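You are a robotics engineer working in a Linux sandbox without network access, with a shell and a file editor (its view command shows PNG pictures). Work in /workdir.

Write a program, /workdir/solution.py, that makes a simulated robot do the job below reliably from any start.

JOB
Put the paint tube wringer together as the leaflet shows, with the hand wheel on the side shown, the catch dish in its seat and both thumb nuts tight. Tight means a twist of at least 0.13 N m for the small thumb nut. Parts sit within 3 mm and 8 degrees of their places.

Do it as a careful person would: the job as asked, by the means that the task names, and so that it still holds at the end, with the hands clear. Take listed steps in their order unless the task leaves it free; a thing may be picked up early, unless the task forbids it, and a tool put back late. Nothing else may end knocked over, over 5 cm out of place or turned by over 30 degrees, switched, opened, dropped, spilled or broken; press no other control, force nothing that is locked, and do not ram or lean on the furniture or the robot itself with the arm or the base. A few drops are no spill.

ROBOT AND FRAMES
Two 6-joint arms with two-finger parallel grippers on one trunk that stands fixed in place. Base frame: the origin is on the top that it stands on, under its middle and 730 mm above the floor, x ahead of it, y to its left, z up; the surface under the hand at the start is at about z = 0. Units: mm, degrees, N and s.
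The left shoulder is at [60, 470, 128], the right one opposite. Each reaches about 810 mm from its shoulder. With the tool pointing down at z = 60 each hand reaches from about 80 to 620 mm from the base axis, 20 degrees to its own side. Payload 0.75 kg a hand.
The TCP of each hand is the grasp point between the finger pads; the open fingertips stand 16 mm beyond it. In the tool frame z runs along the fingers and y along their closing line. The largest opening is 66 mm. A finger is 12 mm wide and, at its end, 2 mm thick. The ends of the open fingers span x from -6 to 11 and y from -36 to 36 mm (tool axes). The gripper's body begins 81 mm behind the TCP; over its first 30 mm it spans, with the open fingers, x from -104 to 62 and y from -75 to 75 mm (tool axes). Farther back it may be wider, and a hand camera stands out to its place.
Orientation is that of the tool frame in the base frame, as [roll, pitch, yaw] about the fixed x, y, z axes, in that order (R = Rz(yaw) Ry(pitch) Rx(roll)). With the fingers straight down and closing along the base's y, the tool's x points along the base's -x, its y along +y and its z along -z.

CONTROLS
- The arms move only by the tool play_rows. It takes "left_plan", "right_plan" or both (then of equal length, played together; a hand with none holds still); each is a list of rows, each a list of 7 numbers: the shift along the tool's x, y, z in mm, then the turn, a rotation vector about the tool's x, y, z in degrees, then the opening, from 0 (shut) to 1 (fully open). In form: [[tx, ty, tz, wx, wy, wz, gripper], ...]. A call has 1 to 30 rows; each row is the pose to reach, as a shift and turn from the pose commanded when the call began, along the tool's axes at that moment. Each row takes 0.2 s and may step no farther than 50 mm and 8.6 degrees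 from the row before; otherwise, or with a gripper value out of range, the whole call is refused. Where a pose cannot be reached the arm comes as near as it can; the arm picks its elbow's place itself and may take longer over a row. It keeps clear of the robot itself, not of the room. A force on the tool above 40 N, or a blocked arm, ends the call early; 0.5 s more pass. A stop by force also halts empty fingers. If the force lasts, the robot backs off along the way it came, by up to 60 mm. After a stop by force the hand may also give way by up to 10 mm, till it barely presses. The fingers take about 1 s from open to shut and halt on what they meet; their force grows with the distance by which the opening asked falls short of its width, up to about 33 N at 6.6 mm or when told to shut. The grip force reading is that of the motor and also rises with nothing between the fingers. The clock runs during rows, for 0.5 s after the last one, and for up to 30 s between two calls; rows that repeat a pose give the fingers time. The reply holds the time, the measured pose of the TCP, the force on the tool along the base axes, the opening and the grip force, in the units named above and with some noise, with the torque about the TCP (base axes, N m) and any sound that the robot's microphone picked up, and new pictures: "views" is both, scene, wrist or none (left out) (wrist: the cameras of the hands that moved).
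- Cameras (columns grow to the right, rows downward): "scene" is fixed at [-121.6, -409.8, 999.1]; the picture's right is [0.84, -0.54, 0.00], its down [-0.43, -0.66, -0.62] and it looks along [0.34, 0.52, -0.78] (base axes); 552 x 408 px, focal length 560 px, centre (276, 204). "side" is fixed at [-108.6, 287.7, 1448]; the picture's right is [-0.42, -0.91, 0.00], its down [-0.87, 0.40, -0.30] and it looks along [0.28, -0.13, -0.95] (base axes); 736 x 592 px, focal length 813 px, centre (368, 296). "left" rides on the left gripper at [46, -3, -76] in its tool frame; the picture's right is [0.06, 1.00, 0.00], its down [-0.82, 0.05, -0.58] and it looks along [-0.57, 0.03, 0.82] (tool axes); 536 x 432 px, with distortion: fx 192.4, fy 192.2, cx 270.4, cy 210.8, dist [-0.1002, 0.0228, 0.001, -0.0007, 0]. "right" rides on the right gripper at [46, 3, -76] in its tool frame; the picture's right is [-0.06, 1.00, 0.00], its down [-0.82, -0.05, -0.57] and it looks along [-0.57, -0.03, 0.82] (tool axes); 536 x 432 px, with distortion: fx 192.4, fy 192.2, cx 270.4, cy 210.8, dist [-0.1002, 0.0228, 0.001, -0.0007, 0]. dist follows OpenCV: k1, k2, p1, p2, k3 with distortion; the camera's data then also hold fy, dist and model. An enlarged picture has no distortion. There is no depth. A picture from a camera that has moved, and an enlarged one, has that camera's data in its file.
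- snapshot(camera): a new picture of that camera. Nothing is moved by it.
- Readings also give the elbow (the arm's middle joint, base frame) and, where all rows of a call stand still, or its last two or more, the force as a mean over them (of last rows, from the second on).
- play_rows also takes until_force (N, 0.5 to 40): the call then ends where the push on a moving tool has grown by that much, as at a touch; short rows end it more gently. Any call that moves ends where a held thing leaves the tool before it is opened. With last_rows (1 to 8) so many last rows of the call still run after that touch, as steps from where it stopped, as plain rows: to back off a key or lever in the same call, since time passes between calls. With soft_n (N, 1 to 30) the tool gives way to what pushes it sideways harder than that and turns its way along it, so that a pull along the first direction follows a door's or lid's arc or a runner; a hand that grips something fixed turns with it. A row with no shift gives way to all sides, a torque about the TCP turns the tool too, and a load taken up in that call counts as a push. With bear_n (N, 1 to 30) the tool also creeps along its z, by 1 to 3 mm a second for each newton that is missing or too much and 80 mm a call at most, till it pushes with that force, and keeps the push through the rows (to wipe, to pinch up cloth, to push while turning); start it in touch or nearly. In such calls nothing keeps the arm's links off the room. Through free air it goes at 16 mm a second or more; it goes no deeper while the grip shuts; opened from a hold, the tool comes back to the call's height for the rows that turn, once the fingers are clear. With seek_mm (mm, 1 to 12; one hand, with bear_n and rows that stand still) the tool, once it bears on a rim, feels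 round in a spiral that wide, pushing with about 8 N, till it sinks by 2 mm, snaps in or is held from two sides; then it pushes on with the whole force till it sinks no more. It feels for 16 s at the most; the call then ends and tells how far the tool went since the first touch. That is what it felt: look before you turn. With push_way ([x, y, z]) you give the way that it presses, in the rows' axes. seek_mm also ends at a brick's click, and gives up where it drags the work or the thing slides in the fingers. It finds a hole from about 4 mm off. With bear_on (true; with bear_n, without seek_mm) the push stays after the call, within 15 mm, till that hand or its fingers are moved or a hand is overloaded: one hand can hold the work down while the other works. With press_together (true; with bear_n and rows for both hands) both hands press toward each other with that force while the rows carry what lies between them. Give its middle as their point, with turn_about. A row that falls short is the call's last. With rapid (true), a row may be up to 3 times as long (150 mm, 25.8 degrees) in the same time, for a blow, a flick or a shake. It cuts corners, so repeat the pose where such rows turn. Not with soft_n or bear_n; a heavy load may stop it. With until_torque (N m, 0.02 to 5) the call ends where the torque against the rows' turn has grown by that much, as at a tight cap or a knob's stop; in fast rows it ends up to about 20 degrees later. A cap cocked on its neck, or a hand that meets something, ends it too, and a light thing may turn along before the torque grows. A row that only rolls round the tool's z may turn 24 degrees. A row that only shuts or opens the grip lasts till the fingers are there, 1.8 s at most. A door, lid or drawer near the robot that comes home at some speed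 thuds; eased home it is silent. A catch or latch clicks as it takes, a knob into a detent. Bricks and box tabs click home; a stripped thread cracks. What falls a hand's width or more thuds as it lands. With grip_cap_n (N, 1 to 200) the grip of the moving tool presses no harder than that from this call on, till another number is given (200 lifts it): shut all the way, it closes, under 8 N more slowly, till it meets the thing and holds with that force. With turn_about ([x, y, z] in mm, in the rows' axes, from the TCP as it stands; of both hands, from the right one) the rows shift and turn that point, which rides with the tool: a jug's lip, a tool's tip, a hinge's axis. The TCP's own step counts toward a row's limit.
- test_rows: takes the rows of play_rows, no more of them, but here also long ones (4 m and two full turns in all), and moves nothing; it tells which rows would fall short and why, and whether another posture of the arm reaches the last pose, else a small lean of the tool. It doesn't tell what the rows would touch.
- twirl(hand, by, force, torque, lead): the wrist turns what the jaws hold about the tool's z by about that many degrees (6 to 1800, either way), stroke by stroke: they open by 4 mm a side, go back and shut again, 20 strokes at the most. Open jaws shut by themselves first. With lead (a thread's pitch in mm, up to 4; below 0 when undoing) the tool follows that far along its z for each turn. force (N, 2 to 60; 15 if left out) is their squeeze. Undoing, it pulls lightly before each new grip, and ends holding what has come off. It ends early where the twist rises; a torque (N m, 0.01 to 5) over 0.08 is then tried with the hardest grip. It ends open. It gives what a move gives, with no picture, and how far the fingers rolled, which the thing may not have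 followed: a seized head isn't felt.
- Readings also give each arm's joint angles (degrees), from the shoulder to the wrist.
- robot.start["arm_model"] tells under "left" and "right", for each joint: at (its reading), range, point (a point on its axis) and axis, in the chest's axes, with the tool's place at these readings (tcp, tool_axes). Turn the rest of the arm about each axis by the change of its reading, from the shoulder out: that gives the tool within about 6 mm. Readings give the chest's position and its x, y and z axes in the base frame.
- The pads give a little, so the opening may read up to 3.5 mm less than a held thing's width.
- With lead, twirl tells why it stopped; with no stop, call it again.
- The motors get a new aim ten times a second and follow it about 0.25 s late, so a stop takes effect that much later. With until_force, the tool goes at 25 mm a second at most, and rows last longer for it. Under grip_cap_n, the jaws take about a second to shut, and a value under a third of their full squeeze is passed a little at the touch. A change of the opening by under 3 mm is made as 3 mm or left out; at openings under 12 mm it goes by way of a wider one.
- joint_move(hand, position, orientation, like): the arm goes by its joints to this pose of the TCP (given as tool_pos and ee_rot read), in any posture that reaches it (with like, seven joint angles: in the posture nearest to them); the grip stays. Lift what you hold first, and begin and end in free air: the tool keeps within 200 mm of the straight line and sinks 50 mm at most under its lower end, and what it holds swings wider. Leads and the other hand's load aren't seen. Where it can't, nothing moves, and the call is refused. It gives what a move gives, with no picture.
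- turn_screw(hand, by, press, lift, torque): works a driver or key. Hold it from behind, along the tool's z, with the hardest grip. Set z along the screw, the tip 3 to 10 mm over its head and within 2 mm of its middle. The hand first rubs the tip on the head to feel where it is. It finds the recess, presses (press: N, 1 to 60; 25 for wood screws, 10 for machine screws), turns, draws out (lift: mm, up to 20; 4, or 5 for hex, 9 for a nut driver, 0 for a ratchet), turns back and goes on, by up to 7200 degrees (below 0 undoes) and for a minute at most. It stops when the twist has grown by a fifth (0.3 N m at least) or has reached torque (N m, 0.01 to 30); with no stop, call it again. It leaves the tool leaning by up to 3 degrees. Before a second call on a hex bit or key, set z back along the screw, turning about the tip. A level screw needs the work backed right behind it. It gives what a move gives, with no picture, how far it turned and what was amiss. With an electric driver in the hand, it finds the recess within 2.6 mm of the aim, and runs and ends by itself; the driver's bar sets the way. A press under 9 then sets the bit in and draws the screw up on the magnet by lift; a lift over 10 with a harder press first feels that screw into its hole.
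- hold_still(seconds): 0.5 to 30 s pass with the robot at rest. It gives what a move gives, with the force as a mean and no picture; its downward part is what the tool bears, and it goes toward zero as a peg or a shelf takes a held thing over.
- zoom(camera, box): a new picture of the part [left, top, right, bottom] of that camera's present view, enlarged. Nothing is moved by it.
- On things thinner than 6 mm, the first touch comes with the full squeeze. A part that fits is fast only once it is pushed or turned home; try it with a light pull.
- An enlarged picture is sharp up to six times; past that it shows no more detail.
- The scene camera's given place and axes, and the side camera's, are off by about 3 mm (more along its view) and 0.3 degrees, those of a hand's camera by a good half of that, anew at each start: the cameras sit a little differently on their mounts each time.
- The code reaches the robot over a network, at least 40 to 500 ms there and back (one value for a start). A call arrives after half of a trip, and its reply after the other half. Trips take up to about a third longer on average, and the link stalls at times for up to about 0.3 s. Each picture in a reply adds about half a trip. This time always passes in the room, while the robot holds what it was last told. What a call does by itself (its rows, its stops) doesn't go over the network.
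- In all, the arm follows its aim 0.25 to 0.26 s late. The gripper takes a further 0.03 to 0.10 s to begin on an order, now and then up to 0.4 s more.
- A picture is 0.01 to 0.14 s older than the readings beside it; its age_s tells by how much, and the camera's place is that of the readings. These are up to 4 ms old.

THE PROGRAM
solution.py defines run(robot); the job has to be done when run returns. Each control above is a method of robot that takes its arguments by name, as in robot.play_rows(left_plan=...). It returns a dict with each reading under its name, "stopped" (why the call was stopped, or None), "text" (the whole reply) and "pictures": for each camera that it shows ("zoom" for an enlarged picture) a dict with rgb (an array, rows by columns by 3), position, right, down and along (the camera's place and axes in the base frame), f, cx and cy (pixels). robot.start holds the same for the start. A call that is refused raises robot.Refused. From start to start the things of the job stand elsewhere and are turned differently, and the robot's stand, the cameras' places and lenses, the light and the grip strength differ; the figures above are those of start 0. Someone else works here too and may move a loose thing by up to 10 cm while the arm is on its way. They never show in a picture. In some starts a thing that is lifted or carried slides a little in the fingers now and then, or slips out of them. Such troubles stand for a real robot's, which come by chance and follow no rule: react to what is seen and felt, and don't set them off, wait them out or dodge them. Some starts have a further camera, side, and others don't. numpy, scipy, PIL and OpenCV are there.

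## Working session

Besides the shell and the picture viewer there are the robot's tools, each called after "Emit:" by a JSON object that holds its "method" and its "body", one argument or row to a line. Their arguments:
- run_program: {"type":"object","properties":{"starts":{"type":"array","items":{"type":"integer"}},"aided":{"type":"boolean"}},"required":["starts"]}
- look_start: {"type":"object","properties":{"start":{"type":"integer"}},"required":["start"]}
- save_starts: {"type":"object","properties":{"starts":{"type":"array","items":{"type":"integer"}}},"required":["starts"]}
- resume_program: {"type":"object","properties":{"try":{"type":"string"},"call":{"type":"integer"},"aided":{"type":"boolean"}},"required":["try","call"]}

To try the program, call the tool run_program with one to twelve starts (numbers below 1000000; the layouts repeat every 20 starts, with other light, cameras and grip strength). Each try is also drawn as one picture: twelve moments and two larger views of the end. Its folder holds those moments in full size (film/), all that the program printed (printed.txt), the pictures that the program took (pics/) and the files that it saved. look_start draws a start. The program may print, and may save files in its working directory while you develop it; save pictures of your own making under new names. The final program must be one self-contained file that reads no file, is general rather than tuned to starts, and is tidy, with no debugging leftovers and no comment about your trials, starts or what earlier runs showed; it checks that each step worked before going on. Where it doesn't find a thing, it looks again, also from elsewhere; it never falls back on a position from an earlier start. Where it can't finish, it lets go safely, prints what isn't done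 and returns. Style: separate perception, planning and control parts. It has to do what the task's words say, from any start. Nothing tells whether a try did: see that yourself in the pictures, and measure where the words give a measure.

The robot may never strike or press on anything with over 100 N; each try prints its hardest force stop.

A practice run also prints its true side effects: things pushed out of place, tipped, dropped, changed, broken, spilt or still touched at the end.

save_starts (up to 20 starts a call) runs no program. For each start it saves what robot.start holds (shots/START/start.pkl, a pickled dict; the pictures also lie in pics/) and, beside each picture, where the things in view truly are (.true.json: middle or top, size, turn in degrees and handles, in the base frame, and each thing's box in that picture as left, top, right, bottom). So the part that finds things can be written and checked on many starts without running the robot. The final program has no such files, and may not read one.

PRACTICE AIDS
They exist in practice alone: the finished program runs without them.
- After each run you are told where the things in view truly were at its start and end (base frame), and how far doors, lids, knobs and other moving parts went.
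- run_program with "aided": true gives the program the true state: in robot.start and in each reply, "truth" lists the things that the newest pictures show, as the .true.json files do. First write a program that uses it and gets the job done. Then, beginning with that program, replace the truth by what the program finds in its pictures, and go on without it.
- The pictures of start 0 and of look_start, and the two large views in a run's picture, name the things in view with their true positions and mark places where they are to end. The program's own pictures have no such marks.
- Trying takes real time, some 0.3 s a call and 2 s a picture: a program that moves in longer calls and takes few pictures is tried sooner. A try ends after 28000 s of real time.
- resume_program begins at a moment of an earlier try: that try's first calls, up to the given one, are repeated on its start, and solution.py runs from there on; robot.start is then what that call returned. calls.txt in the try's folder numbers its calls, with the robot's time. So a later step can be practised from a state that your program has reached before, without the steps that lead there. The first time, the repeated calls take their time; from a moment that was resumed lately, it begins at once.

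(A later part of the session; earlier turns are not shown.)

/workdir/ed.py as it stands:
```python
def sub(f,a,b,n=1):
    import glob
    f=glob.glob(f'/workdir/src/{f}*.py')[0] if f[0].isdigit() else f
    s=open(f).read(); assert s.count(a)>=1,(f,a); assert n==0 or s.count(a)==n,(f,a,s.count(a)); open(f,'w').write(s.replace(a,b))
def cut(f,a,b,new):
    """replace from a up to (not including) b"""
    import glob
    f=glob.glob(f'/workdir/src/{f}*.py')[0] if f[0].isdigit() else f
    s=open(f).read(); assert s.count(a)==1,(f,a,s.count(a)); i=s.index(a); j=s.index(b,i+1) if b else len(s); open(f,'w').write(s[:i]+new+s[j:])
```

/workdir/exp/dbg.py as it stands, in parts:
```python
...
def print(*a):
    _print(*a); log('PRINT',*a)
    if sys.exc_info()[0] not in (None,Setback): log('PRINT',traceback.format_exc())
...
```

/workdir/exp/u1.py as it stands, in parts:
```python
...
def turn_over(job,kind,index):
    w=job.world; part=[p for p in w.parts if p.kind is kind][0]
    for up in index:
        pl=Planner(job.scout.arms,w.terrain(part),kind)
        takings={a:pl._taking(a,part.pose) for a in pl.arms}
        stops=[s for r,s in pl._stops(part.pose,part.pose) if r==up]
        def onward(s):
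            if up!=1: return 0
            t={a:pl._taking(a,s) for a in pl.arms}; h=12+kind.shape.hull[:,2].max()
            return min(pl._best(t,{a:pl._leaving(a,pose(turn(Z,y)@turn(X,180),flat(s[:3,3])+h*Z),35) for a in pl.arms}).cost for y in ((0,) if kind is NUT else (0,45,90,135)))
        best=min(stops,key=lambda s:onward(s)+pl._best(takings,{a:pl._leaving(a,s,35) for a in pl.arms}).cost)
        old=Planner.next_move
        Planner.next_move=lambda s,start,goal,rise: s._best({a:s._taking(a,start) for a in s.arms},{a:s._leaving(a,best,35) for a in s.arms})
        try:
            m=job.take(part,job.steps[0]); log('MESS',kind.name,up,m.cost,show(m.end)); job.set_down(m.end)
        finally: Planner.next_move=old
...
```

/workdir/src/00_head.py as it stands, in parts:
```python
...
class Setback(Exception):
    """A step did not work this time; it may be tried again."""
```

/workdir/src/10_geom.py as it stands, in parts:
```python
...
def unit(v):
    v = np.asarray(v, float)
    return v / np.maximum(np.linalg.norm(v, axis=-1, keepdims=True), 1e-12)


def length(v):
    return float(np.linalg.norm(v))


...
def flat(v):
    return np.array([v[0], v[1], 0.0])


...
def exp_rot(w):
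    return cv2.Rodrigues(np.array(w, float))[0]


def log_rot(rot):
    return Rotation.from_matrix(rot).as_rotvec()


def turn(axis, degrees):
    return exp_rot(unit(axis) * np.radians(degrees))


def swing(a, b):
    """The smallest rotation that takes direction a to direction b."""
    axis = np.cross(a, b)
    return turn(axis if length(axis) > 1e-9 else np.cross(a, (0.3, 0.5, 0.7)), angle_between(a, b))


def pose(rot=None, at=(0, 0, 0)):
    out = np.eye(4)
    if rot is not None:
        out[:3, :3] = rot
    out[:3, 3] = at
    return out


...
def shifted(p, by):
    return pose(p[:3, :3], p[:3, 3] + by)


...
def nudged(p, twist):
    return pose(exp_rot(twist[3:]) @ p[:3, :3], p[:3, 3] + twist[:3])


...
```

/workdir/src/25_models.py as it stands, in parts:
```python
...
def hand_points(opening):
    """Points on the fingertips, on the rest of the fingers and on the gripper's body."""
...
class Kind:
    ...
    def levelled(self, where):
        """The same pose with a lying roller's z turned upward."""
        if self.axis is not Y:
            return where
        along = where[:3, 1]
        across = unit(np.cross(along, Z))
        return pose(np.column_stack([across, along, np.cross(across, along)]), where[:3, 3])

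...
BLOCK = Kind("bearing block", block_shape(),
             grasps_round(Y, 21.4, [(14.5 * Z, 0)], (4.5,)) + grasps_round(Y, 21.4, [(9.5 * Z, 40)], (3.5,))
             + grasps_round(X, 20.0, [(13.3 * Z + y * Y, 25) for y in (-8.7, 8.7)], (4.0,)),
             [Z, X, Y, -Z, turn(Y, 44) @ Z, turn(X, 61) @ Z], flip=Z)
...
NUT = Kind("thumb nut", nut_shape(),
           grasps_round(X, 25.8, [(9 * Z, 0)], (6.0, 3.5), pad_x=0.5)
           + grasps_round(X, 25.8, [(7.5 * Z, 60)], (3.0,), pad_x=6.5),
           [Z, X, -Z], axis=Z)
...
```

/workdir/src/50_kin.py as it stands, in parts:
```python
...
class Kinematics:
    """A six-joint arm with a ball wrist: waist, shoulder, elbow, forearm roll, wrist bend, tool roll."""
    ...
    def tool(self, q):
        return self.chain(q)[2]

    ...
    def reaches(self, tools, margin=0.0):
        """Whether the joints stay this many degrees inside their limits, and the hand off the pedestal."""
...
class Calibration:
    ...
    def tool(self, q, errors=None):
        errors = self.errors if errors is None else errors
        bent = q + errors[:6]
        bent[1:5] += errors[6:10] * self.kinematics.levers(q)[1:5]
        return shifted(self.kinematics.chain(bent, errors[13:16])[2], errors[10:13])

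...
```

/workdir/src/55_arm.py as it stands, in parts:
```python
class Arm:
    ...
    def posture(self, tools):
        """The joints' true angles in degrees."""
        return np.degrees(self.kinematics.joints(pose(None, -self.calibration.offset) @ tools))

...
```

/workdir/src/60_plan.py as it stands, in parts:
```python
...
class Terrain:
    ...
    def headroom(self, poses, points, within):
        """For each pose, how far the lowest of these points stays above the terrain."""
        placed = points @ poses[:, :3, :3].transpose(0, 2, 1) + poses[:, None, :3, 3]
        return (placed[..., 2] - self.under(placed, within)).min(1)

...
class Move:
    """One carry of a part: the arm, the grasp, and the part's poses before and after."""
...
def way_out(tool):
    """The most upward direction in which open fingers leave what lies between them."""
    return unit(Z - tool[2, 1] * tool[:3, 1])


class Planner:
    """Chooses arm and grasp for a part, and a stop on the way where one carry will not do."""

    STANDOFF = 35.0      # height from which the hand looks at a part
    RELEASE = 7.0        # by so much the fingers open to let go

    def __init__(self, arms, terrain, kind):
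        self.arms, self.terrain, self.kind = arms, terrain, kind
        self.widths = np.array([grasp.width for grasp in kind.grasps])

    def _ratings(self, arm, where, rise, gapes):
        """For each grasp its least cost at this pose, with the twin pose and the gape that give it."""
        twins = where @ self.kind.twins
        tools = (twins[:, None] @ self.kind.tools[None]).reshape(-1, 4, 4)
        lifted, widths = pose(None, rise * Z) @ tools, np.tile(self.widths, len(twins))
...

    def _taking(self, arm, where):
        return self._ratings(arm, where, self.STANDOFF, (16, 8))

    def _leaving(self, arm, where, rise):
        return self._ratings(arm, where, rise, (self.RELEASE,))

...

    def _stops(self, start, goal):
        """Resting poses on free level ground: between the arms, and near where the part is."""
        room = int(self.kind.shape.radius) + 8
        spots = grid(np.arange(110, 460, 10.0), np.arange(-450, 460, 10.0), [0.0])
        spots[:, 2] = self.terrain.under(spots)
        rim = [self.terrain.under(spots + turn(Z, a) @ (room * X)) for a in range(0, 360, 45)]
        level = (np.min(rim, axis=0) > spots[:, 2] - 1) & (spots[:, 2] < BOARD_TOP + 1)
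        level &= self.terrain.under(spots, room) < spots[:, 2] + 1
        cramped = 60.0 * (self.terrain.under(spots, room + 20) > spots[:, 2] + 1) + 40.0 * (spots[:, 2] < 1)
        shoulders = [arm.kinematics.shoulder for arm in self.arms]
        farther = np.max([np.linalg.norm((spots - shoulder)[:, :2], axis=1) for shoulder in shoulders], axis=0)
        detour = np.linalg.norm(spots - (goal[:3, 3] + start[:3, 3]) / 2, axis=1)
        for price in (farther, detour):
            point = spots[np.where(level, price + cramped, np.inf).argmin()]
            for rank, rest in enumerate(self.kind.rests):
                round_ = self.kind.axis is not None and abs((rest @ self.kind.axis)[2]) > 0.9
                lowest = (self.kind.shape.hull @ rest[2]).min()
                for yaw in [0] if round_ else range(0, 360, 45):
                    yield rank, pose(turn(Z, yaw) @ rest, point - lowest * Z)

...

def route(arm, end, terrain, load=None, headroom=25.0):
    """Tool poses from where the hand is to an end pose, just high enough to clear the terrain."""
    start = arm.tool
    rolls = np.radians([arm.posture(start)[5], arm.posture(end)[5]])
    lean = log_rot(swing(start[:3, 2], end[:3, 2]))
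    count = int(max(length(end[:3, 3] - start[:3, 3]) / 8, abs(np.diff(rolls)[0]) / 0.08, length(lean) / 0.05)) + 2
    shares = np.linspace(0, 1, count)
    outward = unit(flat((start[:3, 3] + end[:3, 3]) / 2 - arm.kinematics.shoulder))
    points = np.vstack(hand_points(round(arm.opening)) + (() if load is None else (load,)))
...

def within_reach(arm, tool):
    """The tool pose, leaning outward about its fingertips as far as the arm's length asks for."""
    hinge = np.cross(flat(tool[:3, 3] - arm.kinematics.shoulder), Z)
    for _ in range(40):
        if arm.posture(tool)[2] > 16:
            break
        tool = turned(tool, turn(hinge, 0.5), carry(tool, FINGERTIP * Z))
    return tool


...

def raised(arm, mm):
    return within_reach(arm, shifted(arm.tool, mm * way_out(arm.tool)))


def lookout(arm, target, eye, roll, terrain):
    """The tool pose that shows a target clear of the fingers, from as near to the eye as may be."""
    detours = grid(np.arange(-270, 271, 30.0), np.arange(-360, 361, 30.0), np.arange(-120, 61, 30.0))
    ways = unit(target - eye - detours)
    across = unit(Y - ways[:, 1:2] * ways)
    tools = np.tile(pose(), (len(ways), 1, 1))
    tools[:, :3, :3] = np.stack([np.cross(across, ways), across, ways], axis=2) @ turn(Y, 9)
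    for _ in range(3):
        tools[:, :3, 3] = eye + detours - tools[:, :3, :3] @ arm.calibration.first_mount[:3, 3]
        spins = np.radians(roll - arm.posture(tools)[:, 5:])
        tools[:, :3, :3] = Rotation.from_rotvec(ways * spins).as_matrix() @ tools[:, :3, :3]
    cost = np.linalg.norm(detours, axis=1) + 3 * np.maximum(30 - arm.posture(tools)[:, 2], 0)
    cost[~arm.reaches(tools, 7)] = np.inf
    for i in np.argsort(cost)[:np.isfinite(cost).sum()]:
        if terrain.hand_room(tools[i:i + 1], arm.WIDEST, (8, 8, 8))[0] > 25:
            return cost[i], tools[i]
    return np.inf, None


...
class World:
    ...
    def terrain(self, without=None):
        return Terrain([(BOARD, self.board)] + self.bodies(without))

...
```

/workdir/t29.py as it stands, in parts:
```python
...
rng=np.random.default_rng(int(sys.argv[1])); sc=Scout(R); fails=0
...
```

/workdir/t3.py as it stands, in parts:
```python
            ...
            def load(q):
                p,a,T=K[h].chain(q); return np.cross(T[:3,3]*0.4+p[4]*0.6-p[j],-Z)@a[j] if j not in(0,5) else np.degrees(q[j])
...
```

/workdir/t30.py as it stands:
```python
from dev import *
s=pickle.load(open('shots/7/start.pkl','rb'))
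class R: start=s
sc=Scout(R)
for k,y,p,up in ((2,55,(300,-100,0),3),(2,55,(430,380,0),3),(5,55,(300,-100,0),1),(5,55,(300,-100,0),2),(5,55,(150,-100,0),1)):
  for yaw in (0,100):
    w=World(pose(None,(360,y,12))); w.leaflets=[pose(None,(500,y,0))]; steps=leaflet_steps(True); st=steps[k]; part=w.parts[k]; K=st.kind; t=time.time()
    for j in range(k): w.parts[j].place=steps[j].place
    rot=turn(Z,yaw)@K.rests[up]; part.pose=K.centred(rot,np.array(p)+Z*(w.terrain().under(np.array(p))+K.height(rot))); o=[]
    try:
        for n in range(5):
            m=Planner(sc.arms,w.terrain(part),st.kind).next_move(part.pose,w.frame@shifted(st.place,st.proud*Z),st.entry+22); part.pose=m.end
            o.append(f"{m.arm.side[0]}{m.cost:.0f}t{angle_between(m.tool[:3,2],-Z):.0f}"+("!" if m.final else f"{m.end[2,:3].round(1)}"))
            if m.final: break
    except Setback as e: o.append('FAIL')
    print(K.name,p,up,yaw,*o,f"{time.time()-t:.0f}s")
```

Emit:
{"method": "run_program", "body": {
  "starts": [90,93,101,105],
  "aided": true
}}

```text
start 90: the program ran to its end; ended at 1533 s after 787 calls; force stops 0; side effects: none; picture: runs/029_start90/film.png
truly, at the start (base frame, mm): hand wheel roller middle [223.0, 146.0, 22.0], turned -175.0 degrees; plain roller middle [384.0, 160.0, 30.0], turned -90.0 degrees; bearing block middle [329.0, 203.0, 22.0], turned -159.0 degrees; bearing block middle [214.0, 61.0, 22.0], turned -138.0 degrees; bridge bar middle [385.0, -240.0, 26.0], turned -90.0 degrees; catch dish middle [336.0, -388.0, 21.0], turned 92.0 degrees; small thumb nut middle [213.0, -128.0, 19.0], turned -58.0 degrees; small thumb nut middle [206.0, -358.0, 19.0], turned -28.0 degrees; wringer frame middle [334.0, -45.0, 56.0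], turned -90.0 degrees; tube wringer board middle [340.0, -45.0, 15.0], turned -90.0 degrees; tube wringer leaflet middle [610.0, -111.0, 133.0], turned -88.0 degrees
truly, at the end (base frame, mm): hand wheel roller middle [359.0, -56.0, 36.0], turned -90.0 degrees; plain roller middle [359.0, -47.0, 56.0], turned -90.0 degrees; bearing block middle [358.0, -2.0, 69.0], turned 90.0 degrees; bearing block middle [358.0, -92.0, 69.0], turned 90.0 degrees; bridge bar middle [357.0, -46.0, 84.0], turned -90.0 degrees; catch dish middle [301.0, -48.0, 28.0], turned 72.0 degrees; small thumb nut middle [342.0, -92.0, 95.0], turned -100.0 degrees; small thumb nut middle [374.0, -2.0, 95.0], turned -149.0 degrees; wringer frame middle [332.0, -47.0, 56.0], turned -90.0 degrees
bearing block: the left arm has no free way
bearing block: the bearing block is not where it was
The wringer is together and both nuts are tight.

start 93: the program ran to its end; ended at 1329 s after 826 calls; force stops 0; side effects: none; picture: runs/029_start93/film.png
truly, at the start (base frame, mm): hand wheel roller middle [180.0, 352.0, 18.0], turned 2.0 degrees; plain roller middle [384.0, 310.0, 30.0], turned -90.0 degrees; bearing block middle [233.0, 279.0, 22.0], turned -98.0 degrees; bearing block middle [452.0, 388.0, 22.0], turned 116.0 degrees; bridge bar middle [385.0, -90.0, 26.0], turned -90.0 degrees; catch dish middle [216.0, 142.0, 21.0], turned 66.0 degrees; small thumb nut middle [262.0, -145.0, 19.0], turned 12.0 degrees; small thumb nut middle [263.0, -269.0, 19.0], turned 145.0 degrees; wringer frame middle [334.0, 105.0, 56.0], turned -90.0 degrees; tube wringer board middle [340.0, 105.0, 15.0], turned -90.0 degrees; tube wringer leaflet middle [611.0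, 84.0, 133.0], turned -89.0 degrees
truly, at the end (base frame, mm): hand wheel roller middle [360.0, 96.0, 36.0], turned -90.0 degrees; plain roller middle [360.0, 104.0, 56.0], turned -90.0 degrees; bearing block middle [359.0, 59.0, 69.0], turned -90.0 degrees; bearing block middle [360.0, 149.0, 69.0], turned 90.0 degrees; bridge bar middle [359.0, 104.0, 84.0], turned -90.0 degrees; catch dish middle [302.0, 106.0, 28.0], turned 125.0 degrees; small thumb nut middle [376.0, 150.0, 95.0], turned 39.0 degrees; small thumb nut middle [343.0, 60.0, 95.0], turned -79.0 degrees; wringer frame middle [334.0, 105.0, 56.0], turned -90.0 degrees; tube wringer board middle [340.0, 105.0, 15.0], turned -90.0 degrees
thumb nut: the right arm stopped in row 7 (right hand): the held thing left the tool; the commanded pose is now the measured one
catch dish: the left arm stopped in row 7 (left hand): the held thing left the tool; the commanded pose is now the measured one
The wringer is together and both nuts are tight.

start 101: the program ran to its end; ended at 1365 s after 829 calls; force stops 0; side effects: none; picture: runs/029_start101/film.png
truly, at the start (base frame, mm): hand wheel roller middle [205.0, 138.0, 25.0], turned 91.0 degrees; plain roller middle [385.0, 160.0, 30.0], turned -90.0 degrees; bearing block middle [455.0, 177.0, 22.0], turned 120.0 degrees; bearing block middle [286.0, 261.0, 22.0], turned -119.0 degrees; bridge bar middle [385.0, -240.0, 26.0], turned -90.0 degrees; catch dish middle [231.0, -336.0, 21.0], turned -172.0 degrees; small thumb nut middle [265.0, -209.0, 19.0], turned -23.0 degrees; small thumb nut middle [238.0, -407.0, 19.0], turned -161.0 degrees; wringer frame middle [334.0, -45.0, 56.0], turned -90.0 degrees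; tube wringer board middle [340.0, -45.0, 15.0], turned -90.0 degrees; tube wringer leaflet middle [603.0, -21.0, 133.0], turned -92.0 degrees
truly, at the end (base frame, mm): hand wheel roller middle [357.0, -41.0, 36.0], turned -81.0 degrees; plain roller middle [354.0, -32.0, 56.0], turned -81.0 degrees; bearing block middle [348.0, 13.0, 69.0], turned 99.0 degrees; bearing block middle [362.0, -76.0, 69.0], turned -81.0 degrees; bridge bar middle [356.0, -31.0, 84.0], turned -81.0 degrees; catch dish middle [299.0, -40.0, 28.0], turned 157.0 degrees; small thumb nut middle [364.0, 16.0, 95.0], turned 104.0 degrees; small thumb nut middle [346.0, -78.0, 95.0], turned 84.0 degrees
plain roller: the left arm stopped in row 7 (left hand): the held thing left the tool; the commanded pose is now the measured one
plain roller: it has not stayed in its place
thumb nut: the right arm fell short
The wringer is together and both nuts are tight.

start 105: the program ran to its end; ended at 1024 s after 525 calls; force stops 0; side effects: none; picture: runs/029_start105/film.png
truly, at the start (base frame, mm): hand wheel roller middle [320.0, 257.0, 25.0], turned -94.0 degrees; plain roller middle [384.0, 310.0, 30.0], turned -90.0 degrees; bearing block middle [252.0, 217.0, 22.0], turned 123.0 degrees; bearing block middle [477.0, 380.0, 22.0], turned -145.0 degrees; bridge bar middle [385.0, -90.0, 26.0], turned -90.0 degrees; catch dish middle [281.0, -49.0, 21.0], turned -105.0 degrees; small thumb nut middle [280.0, -286.0, 19.0], turned -40.0 degrees; small thumb nut middle [296.0, -158.0, 19.0], turned 38.0 degrees; wringer frame middle [334.0, 105.0, 56.0], turned -90.0 degrees; tube wringer board middle [340.0, 105.0, 15.0], turned -90.0 degrees; tube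 wringer leaflet middle [617.0, 113.0, 133.0], turned -90.0 degrees
truly, at the end (base frame, mm): hand wheel roller middle [360.0, 96.0, 36.0], turned -90.0 degrees; plain roller middle [359.0, 106.0, 56.0], turned -90.0 degrees; bearing block middle [360.0, 60.0, 69.0], turned 90.0 degrees; bearing block middle [108.0, -14.0, 10.0], turned 135.0 degrees; bridge bar middle [385.0, -90.0, 26.0], turned -90.0 degrees; catch dish middle [281.0, -49.0, 21.0], turned -105.0 degrees; small thumb nut middle [280.0, -286.0, 19.0], turned -40.0 degrees; small thumb nut middle [296.0, -158.0, 19.0], turned 38.0 degrees; wringer frame middle [334.0, 105.0, 56.0], turned -90.0 degrees; tube wringer board middle [340.0, 105.0, 15.0], turned -90.0 degrees
bearing block: it cannot be turned the right way up
bearing block: the right arm fell short
bearing block: the right arm has no free way
bearing block: the right arm fell short
bearing block: the right arm has no free way
bearing block: the right arm has no free way
bearing block: the right arm has no free way
bearing block: the right arm fell short
bearing block: the right arm has no free way
Giving up: too many setbacks with the bearing block
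Clearing the hands: the right arm fell short
Clearing the hands: the right arm fell short
Clearing the hands: the right arm fell short
Not done: bearing block, bridge bar, thumb nut, thumb nut, catch dish
```

```bash
cd /workdir; grep -E "==|MESS|PRINT| ! |DONE" runs/029_start105/log.txt | cut -c1-260 | sed -n 4,70p
```

```text
 132   288 DONE plain roller frame [355.7 111.3  12. ] [0. 0. 0.] (44s/38.9)
 141   308 MESS bearing block 1 73.70735813667034 [440. 390.  22.] [-45.  90.   0.]
 157   341 MESS bearing block 3 112.28353579595688 [440.  390.   31.4] [-180.    0. -135.]
 183   407 == bearing block left final=True cost 5 open 37 [250.3 224.1  38.1] [ 180.    1. -147.] -> [358.4  66.4  86.2] [-180.    0. -180.] (0s/0.2)
 208   447 DONE bearing block frame [355.7 111.3  12. ] [0. 0. 0.] (91s/102.3)
 208   447 == bearing block left final=True cost 5 open 37 [442.9 391.1  38.4] [ 175.   -1. -135.] -> [357.9 156.4  86.2] [-180.    0. -180.] (0s/0.2)
 210   452 == bearing block left final=False cost 1112 open 37 [447.2 397.4  29.2] [ 179.  -45. -134.] -> [108.3  -1.7  20.6] [180.  45.  45.] (0s/2.3)
 229   492 == bearing block right final=False cost 1026 open 37 [104.5  -5.5  19.7] [-180.  -22. -135.] -> [104.5  -5.5  19.7] [-180.  -22. -135.] (0s/2.3)
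 247   531 == bearing block right final=False cost 1026 open 37 [104.5  -5.5  19.7] [-180.  -22. -135.] -> [104.5  -5.5  19.7] [-180.  -22. -135.] (0s/2.3)
 268   565 == bearing block right final=False cost 1026 open 37 [104.5  -5.5  19.7] [-180.  -22. -135.] -> [104.5  -5.5  19.7] [-180.  -22. -135.] (0s/2.2)
 289   600 == bearing block right final=False cost 1026 open 37 [104.5  -5.5  19.7] [-180.  -22. -135.] -> [104.5  -5.5  19.7] [-180.  -22. -135.] (0s/2.3)
 305   627 PRINT bearing block: it cannot be turned the right way up
 310   635   ! play_rows right hand out of reach, approached as far as the arm can: row 11 (row 11: joint 5 at its end (1 is at the shoulder); short by 19.0 mm and 1.0 degrees)
 310   635 PRINT bearing block: the right arm fell short
 313   639   ! play_rows right hand out of reach, approached as far as the arm can: row 6 (row 6: joint 5 at its end (1 is at the shoulder); short by 8.0 mm and 0.0 degrees)
 315   641 PRINT bearing block: the right arm has no free way
 318   645   ! play_rows right hand out of reach, approached as far as the arm can: row 6 (row 6: joint 5 at its end (1 is at the shoulder); short by 5.0 mm and 0.0 degrees)
 320   647   ! play_rows right hand out of reach, approached as far as the arm can: row 4 (row 4: joint 5 at its end (1 is at the shoulder); short by 9.0 mm and 1.0 degrees)
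 320   647 PRINT bearing block: the right arm fell short
 323   650   ! play_rows right hand out of reach, approached as far as the arm can: row 3 (row 3: joint 5 at its end (1 is at the shoulder); short by 4.0 mm and 0.0 degrees)
 328   661 == bearing block right final=False cost 1026 open 37 [104.5  -5.5  19.7] [-180.  -22. -135.] -> [104.5  -5.5  19.7] [-180.  -22. -135.] (0s/2.0)
 348   700 == bearing block right final=False cost 1026 open 37 [104.5  -5.5  19.7] [-180.  -22. -135.] -> [104.5  -5.5  19.7] [-180.  -22. -135.] (0s/1.9)
 366   730 == bearing block right final=False cost 1026 open 37 [104.5  -5.5  19.7] [-180.  -22. -135.] -> [104.5  -5.5  19.7] [-180.  -22. -135.] (0s/2.0)
 381   756 == bearing block right final=False cost 1026 open 37 [104.5  -5.5  19.7] [-180.  -22. -135.] -> [104.5  -5.5  19.7] [-180.  -22. -135.] (0s/1.9)
 400   787 == bearing block right final=False cost 1026 open 37 [104.5  -5.5  19.7] [-180.  -22. -135.] -> [104.5  -5.5  19.7] [-180.  -22. -135.] (0s/2.3)
 400   787 PRINT bearing block: the right arm has no free way
 407   804 == bearing block right final=False cost 1026 open 37 [104.5  -5.5  19.7] [-180.  -22. -135.] -> [104.5  -5.5  19.7] [-180.  -22. -135.] (0s/2.0)
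 430   847 == bearing block right final=False cost 1026 open 37 [104.5  -5.5  19.7] [-180.  -22. -135.] -> [104.5  -5.5  19.7] [-180.  -22. -135.] (0s/1.9)
 448   876 == bearing block right final=False cost 1026 open 37 [104.5  -5.5  19.7] [-180.  -22. -135.] -> [104.5  -5.5  19.7] [-180.  -22. -135.] (0s/2.1)
 448   876 PRINT bearing block: the right arm has no free way
 488   970 == bearing block right final=False cost 1025 open 37 [105.3  -4.5  19.8] [ 180.  -22. -135.] -> [104.5  -5.5  19.7] [-180.  -22. -135.] (0s/1.0)
 503   998 == bearing block right final=False cost 1026 open 37 [104.5  -5.5  19.7] [-180.  -22. -135.] -> [104.5  -5.5  19.7] [-180.  -22. -135.] (0s/1.0)
 503   998 PRINT bearing block: the right arm has no free way
 508  1007   ! play_rows right hand out of reach, approached as far as the arm can: row 11 (row 11: joint 5 at its end (1 is at the shoulder); short by 10.0 mm and 0.0 degrees)
 508  1007 PRINT bearing block: the right arm fell short
 511  1010   ! play_rows right hand out of reach, approached as far as the arm can: row 4 (row 4: joint 5 at its end (1 is at the shoulder); short by 6.0 mm and 0.0 degrees)
 513  1012 PRINT bearing block: the right arm has no free way
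 513  1012 PRINT Giving up: too many setbacks with the bearing block
 516  1015   ! play_rows right hand out of reach, approached as far as the arm can: row 4 (row 4: joint 5 at its end (1 is at the shoulder); short by 5.0 mm and 0.0 degrees)
 516  1015 PRINT Clearing the hands: the right arm fell short
 519  1018   ! play_rows right hand out of reach, approached as far as the arm can: row 2 (row 2: joint 5 at its end (1 is at the shoulder); short by 5.0 mm and 0.0 degrees)
 522  1021   ! play_rows right hand out of reach, approached as far as the arm can: row 3 (row 3: joint 5 at its end (1 is at the shoulder); short by 13.0 mm and 1.0 degrees)
 522  1021 PRINT Clearing the hands: the right arm fell short
 525  1024   ! play_rows right hand out of reach, approached as far as the arm can: row 1 (row 1: joint 5 at its end (1 is at the shoulder); short by 12.0 mm and 1.0 degrees)
 525  1024 PRINT Clearing the hands: the right arm fell short
 525  1024 PRINT Not done: bearing block, bridge bar, thumb nut, thumb nut, catch dish
```

```bash
cd /workdir && grep -B7 "no free way" runs/029_start90/log.txt | cut -c1-220; echo; grep -B9 "fell short" runs/029_start101/log.txt | cut -c1-260
```

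```text
 133   351      . 50 sight_loose block [-0.   1.2  0.5] [ 0.4 -0.3 -0. ] 0.93 w0.88 n146 m61
 135   356     settle [-1.  -0.4  0.5] [ 0.  0. -0.] elbow 119 (0s/0.0)
 138   362     settle [-0.2 -0.4  0.4] [-0.5 -0.2 -0.2] elbow 120 (3s/1.4)
 139   364     shut 20.1 (2s/1.5)
 141   366      . 51 sight_held block [-2.  -0.   0.5] [-0.  -0.8  0. ] 0.98 w0.96 n122 m74
 141   366      . 51 sight_held block [-2.  -0.   0.5] [-0.  -0.8  0. ] 0.98 w0.96 n122 m74
 141   366 MESS bearing block 1 139.6251128090376 [230.  60.  22.] [-135.  -90.    0.]
 141   366 PRINT bearing block: the left arm has no free way

 395   783     shut 24.6 (1s/1.2)
 397   785      . 114 sight_held nut [-2.   0.3  1.7] [-0.4 -0.9 -0.4] 0.81 w0.79 n94 m24
 397   785      . 114 sight_held nut [-2.   0.3  1.7] [-0.6 -0.9 -0.6] 0.81 w0.79 n94 m24
 397   785 MESS thumb nut 1 84.01072621937683 [ 230.  -410.    24.8] [-90.   0.   0.]
 400   793     settle [1.  0.4 0.4] [ 0. -0.  0.] elbow 122 (3s/2.2)
 401   795     push [ 0.5 -0.3  1.7] [ 0.2 -0.3 -0.1]
 407   807      . 115 sight_loose nut [ 0.2 -1.1 -0.7] [ 0.9 -0.  -1.2] 0.82 w0.76 n143 m63
 410   812     settle [ 0.3 -0.   1.4] [0.1 0.1 0.1] elbow 140 (1s/0.4)
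 411   813   ! play_rows right hand out of reach, approached as far as the arm can: row 4 (row 4: the arm would meet the robot's body; short by 4.0 mm and 0.0 degrees)
 411   813 PRINT thumb nut: the right arm fell short
```

```bash
cd /workdir && grep -A62 "PRINT plain roller: the left arm stopped" runs/029_start101/log.txt | cut -c1-190
```

```text
 107   239 PRINT plain roller: the left arm stopped in row 7 (left hand): the held thing left the tool; the commanded pose is now the measured one
 114   251      . 45 sight_frame None [0.  0.2 0.1] [ 0. -0.  0.] 0.81 w0.81 n602
 114   251      . 45 sight_frame None [0.  0.2 0.1] [ 0. -0.  0.] 0.81 w0.81 n602
 114   251      . 45 sight_frame None [-0.  0.  0.] [ 0. -0.  0.] 0.81 w0.81 n602
 116   254      . 46 sight_frame None [ 0.2 -0.1  0. ] [-0.1 -0.  -0.1] 0.86 w0.85 n428
 116   254      . 46 sight_frame None [ 0.2 -0.1  0. ] [-0.1 -0.  -0.1] 0.86 w0.85 n428
 116   254      . 46 sight_frame None [ 0. -0. -0.] [-0. -0. -0.] 0.86 w0.85 n428
 117   254      . 47 sight_built plain [ 1.3  1.  -0.4] [ 0.3 -0.  -0.2] 0.44 w0.40 n101 m-25
 122   258   leads 48 [338.  96.  12.] 1 plain49@349,127 1.9s
 124   263    rec 52 plain roller  [349. 127.  21.] [12. 32.] -> [349.1 126.9  21.5] [ -2.  -0. 178.] 0.78 w0.61 m52 1.3s
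 124   263    rec 52 plain roller L [349. 127.  21.] [12. 32.] -> [349.3 126.9  20.8] [  1.   0. 178.] 0.76 w0.57 m44 7.6s
 124   263 SEARCH missing [] (9s/17.2)
 124   263 == plain roller left final=True cost 24 open 36 [347.2 125.6  33.8] [170.   6.  87.] -> [355.1 -47.4  66.8] [160.   7.  87.] (0s/1.4)
 126   278      . 53 sight_loose plain [-2.   0.2  0.3] [-1.2  0.  -0.1] 0.79 w0.65 n146 m62
 131   286     settle [-0.   0.1  0.4] [ 0.2 -0.  -0.1] elbow 91 (4s/2.0)
 135   292     settle [0.1 0.7 0. ] [0.1 0.1 0.1] elbow 92 (4s/1.8)
 136   294     shut 18.9 (1s/1.2)
 138   296      . 54 sight_held plain [-1.2  0.1  0. ] [-0. -2. -0.] 0.82 w0.66 n114 m50
 138   296      . 54 sight_held plain [-1.2  0.1  0. ] [-0. -2. -0.] 0.82 w0.66 n114 m50
 140   301      . 55 sight_held plain [ 0.3 -0.1  0.8] [0.  1.4 0.1] 0.79 w0.71 n114 m51
 140   301      . 55 sight_held plain [ 0.3 -0.1  0.8] [0.  1.4 0.1] 0.79 w0.71 n114 m52
 141   301      . 56 sight_frame None [-0.2  0.2  0.5] [ 0.1 -0.2 -0.2] 0.83 w0.78 n269
 141   301      . 56 sight_frame None [-0.2  0.2  0.5] [ 0.1 -0.2 -0.2] 0.83 w0.78 n269
 141   301      . 56 sight_frame None [0.1 0.  0.1] [-0.  -0.1 -0. ] 0.84 w0.78 n269
 142   301      . 57 sight_seat frame [-0.   0.1  0.2] [ 0. -0.  0.] 0.84 w0.81 n224
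 153   318     settle [0.5 0.  0.5] [0.1 0.  0.1] elbow 40 (14s/10.6)
 154   320     push [ 0.1 -0.4 -0.9] [-0.3  0.  -0.3]
 155   322     push [ 0.8 -0.5 -1.4] [0.2 0.2 0. ]
 156   324     push [ 0.6 -0.7  3.8] [-0.1  0.1 -0. ]
 156   324    lower True [ 0.6 -0.7  0.8] [-0.1  0.1 -0. ] (24s/20.0)
 161   331      . 58 sight_frame None [ 0.1  0.3 -0.1] [-0.  -0.  -0.1] 0.86 w0.85 n482
 161   331      . 58 sight_frame None [ 0.1  0.3 -0.1] [-0.  -0.  -0.1] 0.86 w0.85 n482
 161   331      . 58 sight_frame None [ 0. -0. -0.] [-0.  0. -0.] 0.86 w0.85 n482
 162   331      . 59 sight_built plain [-1.5  0.6  2.6] [ 2.3 -0.   1. ] 0.82 w0.70 n113 m51
 162   331     built plain roller [-1.5  0.6  2.6] [2.3 0.  1. ]
 162   331 PRINT plain roller: it has not stayed in its place
 168   341      . 60 sight_frame None [0.6 0.  0.2] [-0.  -0.1  0.1] 0.79 w0.77 n605
 168   341      . 60 sight_frame None [0.6 0.1 0.2] [-0.  -0.1  0.1] 0.79 w0.77 n605
 168   341      . 60 sight_frame None [-0.  0.  0.] [ 0. -0. -0.] 0.78 w0.76 n605
 170   345      . 61 sight_frame None [-0.2  0.2  0.3] [-0.1  0.1 -0.2] 0.84 w0.83 n411
 170   345      . 61 sight_frame None [-0.2  0.2  0.3] [-0.1  0.1 -0.2] 0.84 w0.83 n411
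 170   345      . 61 sight_frame None [ 0. -0. -0.] [-0.  0. -0.] 0.83 w0.83 n411
 171   345      . 62 sight_built plain [-1.1 -0.4  1. ] [ 1.4 -0.   0.5] 0.80 w0.62 n103 m34
 171   345     built plain roller [-1.1 -0.4  1. ] [1.4 0.  0.5]
 171   345 DONE plain roller frame [359.  -46.3  12. ] [ 0.  0. -0.] (8s/6.5)
 173   351      . 63 sight_loose block [-0.2 -0.7  1.1] [-1.9  0.9 -0.5] 0.98 w0.95 n127 m54
 175   355     settle [-1.1 -0.2  1.3] [ 0.1 -0.3 -0.2] elbow 85 (0s/0.0)
 181   364     settle [-0.3 -0.2 -0. ] [-0.5  0.5  0.1] elbow 85 (6s/3.1)
 182   365     shut 20.2 (1s/0.8)
 184   368      . 64 sight_held block [-0.9  0.  -0.1] [-0.3 -0.4 -0.2] 0.97 w0.95 n112 m44
 184   368      . 64 sight_held block [-0.9  0.  -0.1] [-0.3 -0.4 -0.2] 0.97 w0.95 n112 m44
 184   368 MESS bearing block 1 136.47941671430968 [240. 260.  22.] [-45.  90.   0.]
 186   375     settle [-0.2  0.   0.2] [ 0.2  0.2 -0.1] elbow 115 (1s/1.2)
 187   377     push [ 0.8 -0.3  3.7] [-0.7  0.3  0.2]
 193   389      . 65 sight_loose block [-0.  -2.   1.7] [-0.  -0.5 -0.1] 0.91 w0.84 n123 m62
 195   392     settle [-0.3  0.3 -0.4] [-0.1  0.   0. ] elbow 114 (0s/0.0)
 198   398     settle [-0.2  0.6 -0.2] [ 0.1 -0.  -0.1] elbow 115 (3s/1.3)
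 199   399     shut 20.2 (1s/0.8)
 201   402      . 66 sight_held block [-0.4 -0.1 -0.2] [ 0.6 -0.2  0.3] 0.83 w0.75 n146 m60
 201   402      . 66 sight_held block [-0.4 -0.1 -0.2] [ 0.7 -0.2  0.4] 0.83 w0.75 n146 m60
 201   402 MESS bearing block 3 112.00346001071523 [110.    0.   19.4] [-180.    0. -135.]
 203   408     settle [-0.6 -0.1 -0.1] [-0.  0. -0.] elbow 97 (1s/1.0)
 204   410     push [ 1.2 -2.2  3.3] [-0.6  0.2  0.1]
```

```bash
cd /workdir && cat t29.py; grep -h "final=False" runs/02[1-7]*/log.txt | awk '{$1="";$2="";print}' | sed 's/\[[^]]*\] \[[^]]*\] ->//' | cut -c1-110 | head -30
```

```text
# planner + route feasibility over random part poses
from dev import *
s=pickle.load(open('shots/7/start.pkl','rb'))
class R: start=s
rng=np.random.default_rng(int(sys.argv[1])); sc=Scout(R); fails=0
for a in sc.arms: a.q=a.kinematics.joints(sc.parking(a))
def follow(s,tools,*a,**k): s.q=s.kinematics.joints(tools[-1])
Arm.follow=follow
for i in range(int(sys.argv[2])):
    y=rng.choice([-45,5,55,105,155]); w=sc.world=World(pose(None,(360,y,12))); w.leaflets=[pose(None,(500,y+rng.uniform(-70,70),0))]
    steps=leaflet_steps(True); k=rng.choice([0,1,2,3,4,5,6,7,7,0]); st=steps[k]; part=w.parts[k]
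    for j in range(k): w.parts[j].place=steps[j].place
    T=w.terrain()
    while 1:
        p=np.array([rng.uniform(110,480),rng.uniform(-470,520),0]) if i%2 else sc.arms[i//2%2].kinematics.shoulder*[1,1,0]+turn(Z,rng.uniform(-70,70))@X*rng.uniform(145,200)
        rot=turn(Z,rng.uniform(0,360))@st.kind.rests[rng.integers(min(len(st.kind.rests),3)) if st.kind is BLOCK else 0]; z=T.under(p); p[2]=z+st.kind.height(rot); where=st.kind.centred(rot,p)
        if z<13 and T.headroom(where[None],st.kind.shape.filling,14)[0]>-1 and abs(p[1])<560: break
    part.pose=where; stage='sweep'
    try:
        sc.aim(flat(p)+12*Z,flat(p)+412*Z); stage='inspect'; sc.aim(p,p+(170+2*st.kind.shape.radius)*Z+turn(Z,rng.uniform(0,360))@(50*X))
        for n in range(5):
            stage=f'plan{n}'; m=Planner(sc.arms,w.terrain(part),st.kind).next_move(part.pose,w.frame@shifted(st.place,st.proud*Z),st.entry-st.proud+22)
            stage=f'go{n}'; sc.travel(m.arm,shifted(m.tool,35*way_out(m.tool))); part.pose=None; follow(m.arm,[shifted(m.tool,22*Z)])
            stage=f'carry{n}'; sc.travel(m.arm,shifted(m.end,(st.entry+22 if m.final else 20)*Z)@m.grasp.tool,carry(inverse(m.grasp.tool),st.kind.shape.filling),15); part.pose=m.end
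            if m.final: break
        else: raise Setback('endless')
        stage='check'; mid=carry(w.frame,FRAME.middle); sc.aim(mid,mid+(-100,0,300))
    except Setback as e: print(st.kind.name,y,p.round(),rot[2].round(1),'r',round(min(length(flat(p-a.kinematics.shoulder)) for a in sc.arms)),stage,e)
  == bearing block left final=False cost 84 open 37  [115.4 -0. 25. ] [180. -15. 180.] (0s/0.6)
  == bearing block left final=False cost 83 open 37  [115.4 -0. 25. ] [180. -15. 180.] (0s/0.5)
  == bearing block left final=False cost 159 open 36  [330. 216.7 34.6] [180. 52. 90.] (0s/0.4)
  == bearing block left final=False cost 215 open 37  [345.4 155.4 35.5] [180. 53. 45.] (0s/0.4)
  == bearing block left final=False cost 85 open 37  [115.4 -0. 25. ] [180. -15. 180.] (0s/0.6)
  == bearing block left final=False cost 894 open 36  [444.9 225.1 44.2] [180. 14. 135.] (0s/1.3)
  == bearing block left final=False cost 881 open 36  [407.2 142.8 43.9] [180. -1. 135.] (0s/1.4)
  == bearing block left final=False cost 130 open 28  [380. 165.4 35.6] [180. 45. 90.] (0s/0.9)
  == bearing block left final=False cost 131 open 28  [380. 165.4 35.6] [180. 45. 90.] (0s/0.7)
  == thumb nut right final=False cost 131 open 42  [214. -6. 34.8] [ 180. 0. -135.] (0s/1.5)
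  == bearing block left final=False cost 83 open 37  [115.4 -0. 25. ] [180. -15. 180.] (0s/1.0)
  == bearing block left final=False cost 159 open 36  [330. 216.7 34.6] [180. 52. 90.] (0s/0.9)
  == bearing block left final=False cost 166 open 36  [330. 216.7 34.6] [180. 52. 90.] (0s/0.8)
  == bearing block left final=False cost 93 open 37  [350. 57.5 38. ] [180. 0. 90.] (0s/1.0)
```

```bash
cd /workdir && python3 - <<'E'
from ed import sub,cut
sub('60','''    RELEASE = 7.0        # by so much the fingers open to let go
''','''    RELEASE = 7.0        # by so much the fingers open to let go
    STOP_COST = 50.0
''')
sub('60','''        self.widths = np.array([grasp.width for grasp in kind.grasps])
''','''        self.widths = np.array([grasp.width for grasp in kind.grasps])
        self.costs = np.array([grasp.cost for grasp in kind.grasps])
''')
cut('60','    def _taking(','    def _stops(','''    def _takings(self, where):
        return {arm: self._ratings(arm, where, self.STANDOFF, (16, 8)) for arm in self.arms}

    def _leavings(self, where, rise=STANDOFF):
        return {arm: self._ratings(arm, where, rise, (self.RELEASE,)) for arm in self.arms}

    def _best(self, takings, leavings):
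        moves = []
        for arm in self.arms:
            (taking, starts, gapes), (leaving, ends, _) = takings[arm], leavings[arm]
            costs = taking + leaving + self.costs
            i = costs.argmin()
            moves.append(Move(costs[i], arm, self.kind.grasps[i], gapes[i], starts[i], ends[i]))
        return min(moves, key=lambda move: move.cost)

''')
sub('60','def _stops(self, start, goal):','def _stops(self, start, goal, rests):')
cut('60','        shoulders = [arm.kin','def route(','''        reaches = [np.linalg.norm((spots - arm.kinematics.shoulder)[:, :2], axis=1) for arm in self.arms]
        detour = np.linalg.norm(spots - (goal[:3, 3] + start[:3, 3]) / 2, axis=1)
        awkward = 2 * np.maximum(np.abs(np.min(reaches, axis=0) - 380) - 80, 0)
        for price in (np.max(reaches, axis=0), detour + awkward):
            point = spots[np.where(level, price + cramped, np.inf).argmin()]
            for rest in rests:
                round_ = self.kind.axis is not None and abs((rest @ self.kind.axis)[2]) > 0.9
                lowest = (self.kind.shape.hull @ rest[2]).min()
                for yaw in [0] if round_ else range(0, 360, 45):
                    yield pose(turn(Z, yaw) @ rest, point - lowest * Z)

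    def _by_stops(self, takings, leavings, stops):
        """The first carry of the cheapest way over one, two or three of these stops."""
        comings, goings = [self._leavings(stop) for stop in stops], [self._takings(stop) for stop in stops]
        hops = np.array([[self._best(going, coming).cost for coming in comings] for going in goings])
        onward = np.array([self._best(going, leavings).cost for going in goings])
        for _ in range(2):
            onward = np.minimum(onward, (hops + self.STOP_COST + onward).min(1))
        firsts = [self._best(takings, coming) for coming in comings]
        for first, rest in zip(firsts, onward):
            first.cost += self.STOP_COST + rest
            first.final = False
        return min(firsts, key=lambda move: move.cost)

    def next_move(self, start, goal, rise):
        """The next carry towards the goal, which is entered from rise mm above."""
        takings, leavings = self._takings(self.kind.levelled(start)), self._leavings(goal, rise)
        best = self._best(takings, leavings)
        for good_enough, rests in ((75, self.kind.rests[:1]), (300, self.kind.rests)):
            if best.cost > good_enough:
                other = self._by_stops(takings, leavings, list(self._stops(start, goal, rests)))
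                best = min(best, other, key=lambda move: move.cost)
        if not np.isfinite(best.cost):
            raise Setback(f"no grasp brings the {self.kind.name} to its place")
        return best


''')
cut('60','def route(','def within_reach','''def courses(arm, end):
    """Ways from where the hand is to an end pose, regardless of the terrain: (cost, tool poses)."""
    start = arm.tool
    first, last = np.radians([arm.posture(start), arm.posture(end)])
    lean, shift = log_rot(swing(start[:3, 2], end[:3, 2])), end[:3, 3] - start[:3, 3]
    count = int(max(length(shift) / 8, abs(last[5] - first[5]) / 0.08, length(lean) / 0.05)) + 2
    joints = np.linspace(first, last, count)
    outward = unit(flat(start[:3, 3] + shift / 2 - arm.kinematics.shoulder))
    for bulge in (0, -50, 50, -110, 110):
        tools = np.array([nudged(start, np.r_[share * shift + bulge * np.sin(np.pi * share) * outward, share * lean])
                          for share in np.linspace(0, 1, count)])
        spins = joints[:, 5] - np.radians(arm.posture(tools)[:, 5])
        yield 0.5 * abs(bulge), np.array([tool @ pose(exp_rot(spin * Z)) for tool, spin in zip(tools, spins)])
    yield 250, np.array([shifted(arm.kinematics.tool(q), arm.calibration.offset) for q in joints])


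def arched(tools, free, room):
    """The tool poses lifted into one arch with this much room over the terrain, given what is free now."""
    wanted = np.full(len(tools), room)
    for i in (0, -1):
        change = (tools - tools[i])[:, :3]
        away = np.linalg.norm(change @ (-100, 0, -80, 1), axis=1) + np.linalg.norm(change[:, :, 3], axis=1)
        wanted = np.minimum(wanted, max(free[i], 0) + 0.3 * away)
    heights = tools[:, 2, 3] + ndimage.maximum_filter1d(np.maximum(wanted - free, 0), 9)
    lifted = tools.copy()
    lifted[:, 2, 3] = np.minimum(np.maximum.accumulate(heights), np.maximum.accumulate(heights[::-1])[::-1])
    return lifted


def route(arm, end, terrain, load=None, headroom=25.0):
    """Tool poses from where the hand is to an end pose, just high enough to clear the terrain."""
    points = np.vstack(hand_points(round(arm.opening)) + (() if load is None else (load,)))
    margin = 0.0 if arm.reaches(arm.tool, 0.0) and arm.reaches(end, 0.0) else -6.0
    for berth, slack in ((8, 0), (3, 4)):
        choices = []
        for (cost, tools), room in itertools.product(courses(arm, end), (headroom, 8.0)):
            lifted = arched(tools, terrain.headroom(tools, points, berth), room)
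            within = arm.reaches(lifted, margin - slack)
            if within[min(within.argmax(), 8):].all() and within.any():
                choices.append((cost + (lifted - tools).max() - 10 * room, list(lifted) + [end]))
        if choices:
            return min(choices, key=lambda choice: choice[0])[1]
    raise Setback(f"the {arm.side} arm has no free way")


''')
cut('60','def raised(','def lookout','''def raised(arm, mm):
    """The tool lifted out of its surroundings by up to mm, as far as the arm reaches."""
    tools = [within_reach(arm, shifted(arm.tool, lift * way_out(arm.tool))) for lift in np.linspace(mm, 0, 5)]
    return next((tool for tool in tools if arm.reaches(tool, -3.0)), arm.tool)


''')
sub('exp/u1.py',"{a:pl._taking(a,part.pose) for a in pl.arms}","pl._takings(part.pose)")
sub('exp/u1.py',"[s for r,s in pl._stops(part.pose,part.pose) if r==up]","list(pl._stops(part.pose,part.pose,[kind.rests[up]]))")
sub('exp/u1.py',"{a:pl._taking(a,s) for a in pl.arms}","pl._takings(s)")
sub('exp/u1.py',"{a:pl._leaving(a,pose(turn(Z,y)@turn(X,180),flat(s[:3,3])+h*Z),35) for a in pl.arms}","pl._leavings(pose(turn(Z,y)@turn(X,180),flat(s[:3,3])+h*Z))")
sub('exp/u1.py',"{a:pl._leaving(a,s,35) for a in pl.arms}","pl._leavings(s)")
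sub('exp/u1.py',"s._best({a:s._taking(a,start) for a in s.arms},{a:s._leaving(a,best,35) for a in s.arms})","s._best(s._takings(start),s._leavings(best))")
sub('t29.py',"st.kind.rests[rng.integers(min(len(st.kind.rests),3)) if st.kind is BLOCK else 0]","st.kind.rests[rng.integers(len(st.kind.rests)) if st.kind in (BLOCK,NUT) else 0]")
E
python3 -c "
import pickle
s=pickle.load(open('shots/7/start.pkl','rb')); print(s['arm_model']['left']['range'])"
(timeout 550 python3 t29.py 1 70 > /tmp/a.txt 2>&1 &) ; timeout 200 python3 t30.py 2>&1 | tail -30; timeout 330 python3 t29.py 2 50; cat /tmp/a.txt
```

```text
[[-175.0, 175.0], [-104.0, 70.0], [0.0, 0.0], [2.0, 178.0], [-175.0, 175.0], [-105.0, 126.0], [-175.0, 175.0]]
bearing block (300, -100, 0) 3 0 r268t45[-1. -0.  0.] r140t38[0. 0. 1.] l16t15! 4s
bearing block (300, -100, 0) 3 100 r269t45[-1. -0.  0.] r155t38[0. 0. 1.] l16t15! 4s
bearing block (430, 380, 0) 3 0 l269t45[-1. -0.  0.] l134t38[0. 0. 1.] l9t8! 3s
bearing block (430, 380, 0) 3 100 l271t45[-1. -0.  0.] l134t38[0. 0. 1.] l9t8! 3s
thumb nut (300, -100, 0) 1 0 r71t45! 0s
thumb nut (300, -100, 0) 1 100 r73t45! 0s
thumb nut (300, -100, 0) 2 0 r258t52[-0.  1.  0.] r74t45! 7s
thumb nut (300, -100, 0) 2 100 r258t53[-0.  1.  0.] r74t45! 6s
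thumb nut (150, -100, 0) 1 0 r126t0[-0.  1.  0.] r71t45! 7s
thumb nut (150, -100, 0) 1 100 r82t45! 1s
bridge bar 5 [ 126. -320.    4.] [0. 0. 1.] r 164 plan0 no grasp brings the bridge bar to its place
bridge bar 5 [ 206. -412.   16.] [0. 0. 1.] r 157 plan0 no grasp brings the bridge bar to its place
bearing block 105 [ 214. -446.   11.] [ 0.  -0.9  0.5] r 156 plan0 no grasp brings the bearing block to its place
bridge bar 5 [198. 528.   4.] [0. 0. 1.] r 150 plan0 no grasp brings the bridge bar to its place
bridge bar -45 [201. 543.   4.] [0. 0. 1.] r 158 plan0 no grasp brings the bridge bar to its place
```

```bash
cd /workdir && python3 - <<'E'
from ed import sub,cut
cut('60','def raised(','def lookout','''def raised(arm, mm):
    """The tool lifted out of its surroundings by up to mm, as far as the wrist bends."""
    tools = [within_reach(arm, shifted(arm.tool, lift * way_out(arm.tool))) for lift in np.linspace(mm, 0, 5)]
    return next((tool for tool in tools if np.radians(arm.posture(tool)[4]) < Kinematics.MOST[4]), arm.tool)


''')
E
for f in runs/0{19,21,24,25,27,29}*/log.txt; do grep -B1 " ! .*left the tool" $f | cut -c1-90 | tr '\n' '|' | sed "s#^#$(dirname $f | cut -c6-) #"; echo; done | grep -v '^$'
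```

```text
019_start49  136   335     shut 20.2 (2s/1.1)| 137   338   ! play_rows stopped in row 10 (left hand): the held thing left the tool; the |
021_start68  200   470      . 76 sight_held block [-0.7  0.   1.1] [ 0.5 -1.2  0.1] 0.93 w0.86 n90 m39| 201   474   ! play_rows stopped in row 7 (right hand): the held thing left the tool; the |
024_start98  429   823     shut 24.2 (2s/1.3)| 430   826   ! play_rows stopped in row 9 (left hand): the held thing left the tool; the c|
024_start99   74   196     shut 19.1 (1s/1.4)|  75   199   ! play_rows stopped in row 9 (left hand): the held thing left the tool; the c|--| 210   437     shut 20.3 (2s/1.1)| 211   439   ! play_rows stopped in row 7 (left hand): the held thing left the tool; the c|--| 271   560     shut 19.1 (1s/1.0)| 272   563   ! play_rows stopped in row 6 (left hand): the held thing left the tool; the c|
025_start82  419   806     shut 24.8 (2s/1.3)| 420   808   ! play_rows stopped in row 9 (left hand): the held thing left the tool; the c|
029_start101  106   236      . 44 sight_held plain [0.2 0.7 4.4] [-0.1  1.4 -0.5] 0.72 w0.52 n117 m22| 107   239   ! play_rows stopped in row 7 (left hand): the held thing left the tool; the c|
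029_start93  547   941     shut 24.9 (1s/1.1)| 548   944   ! play_rows stopped in row 7 (right hand): the held thing left the tool; the |--| 785  1269     shut 46.8 (2s/1.3)| 786  1271   ! play_rows stopped in row 7 (left hand): the held thing left the tool; the c|
```

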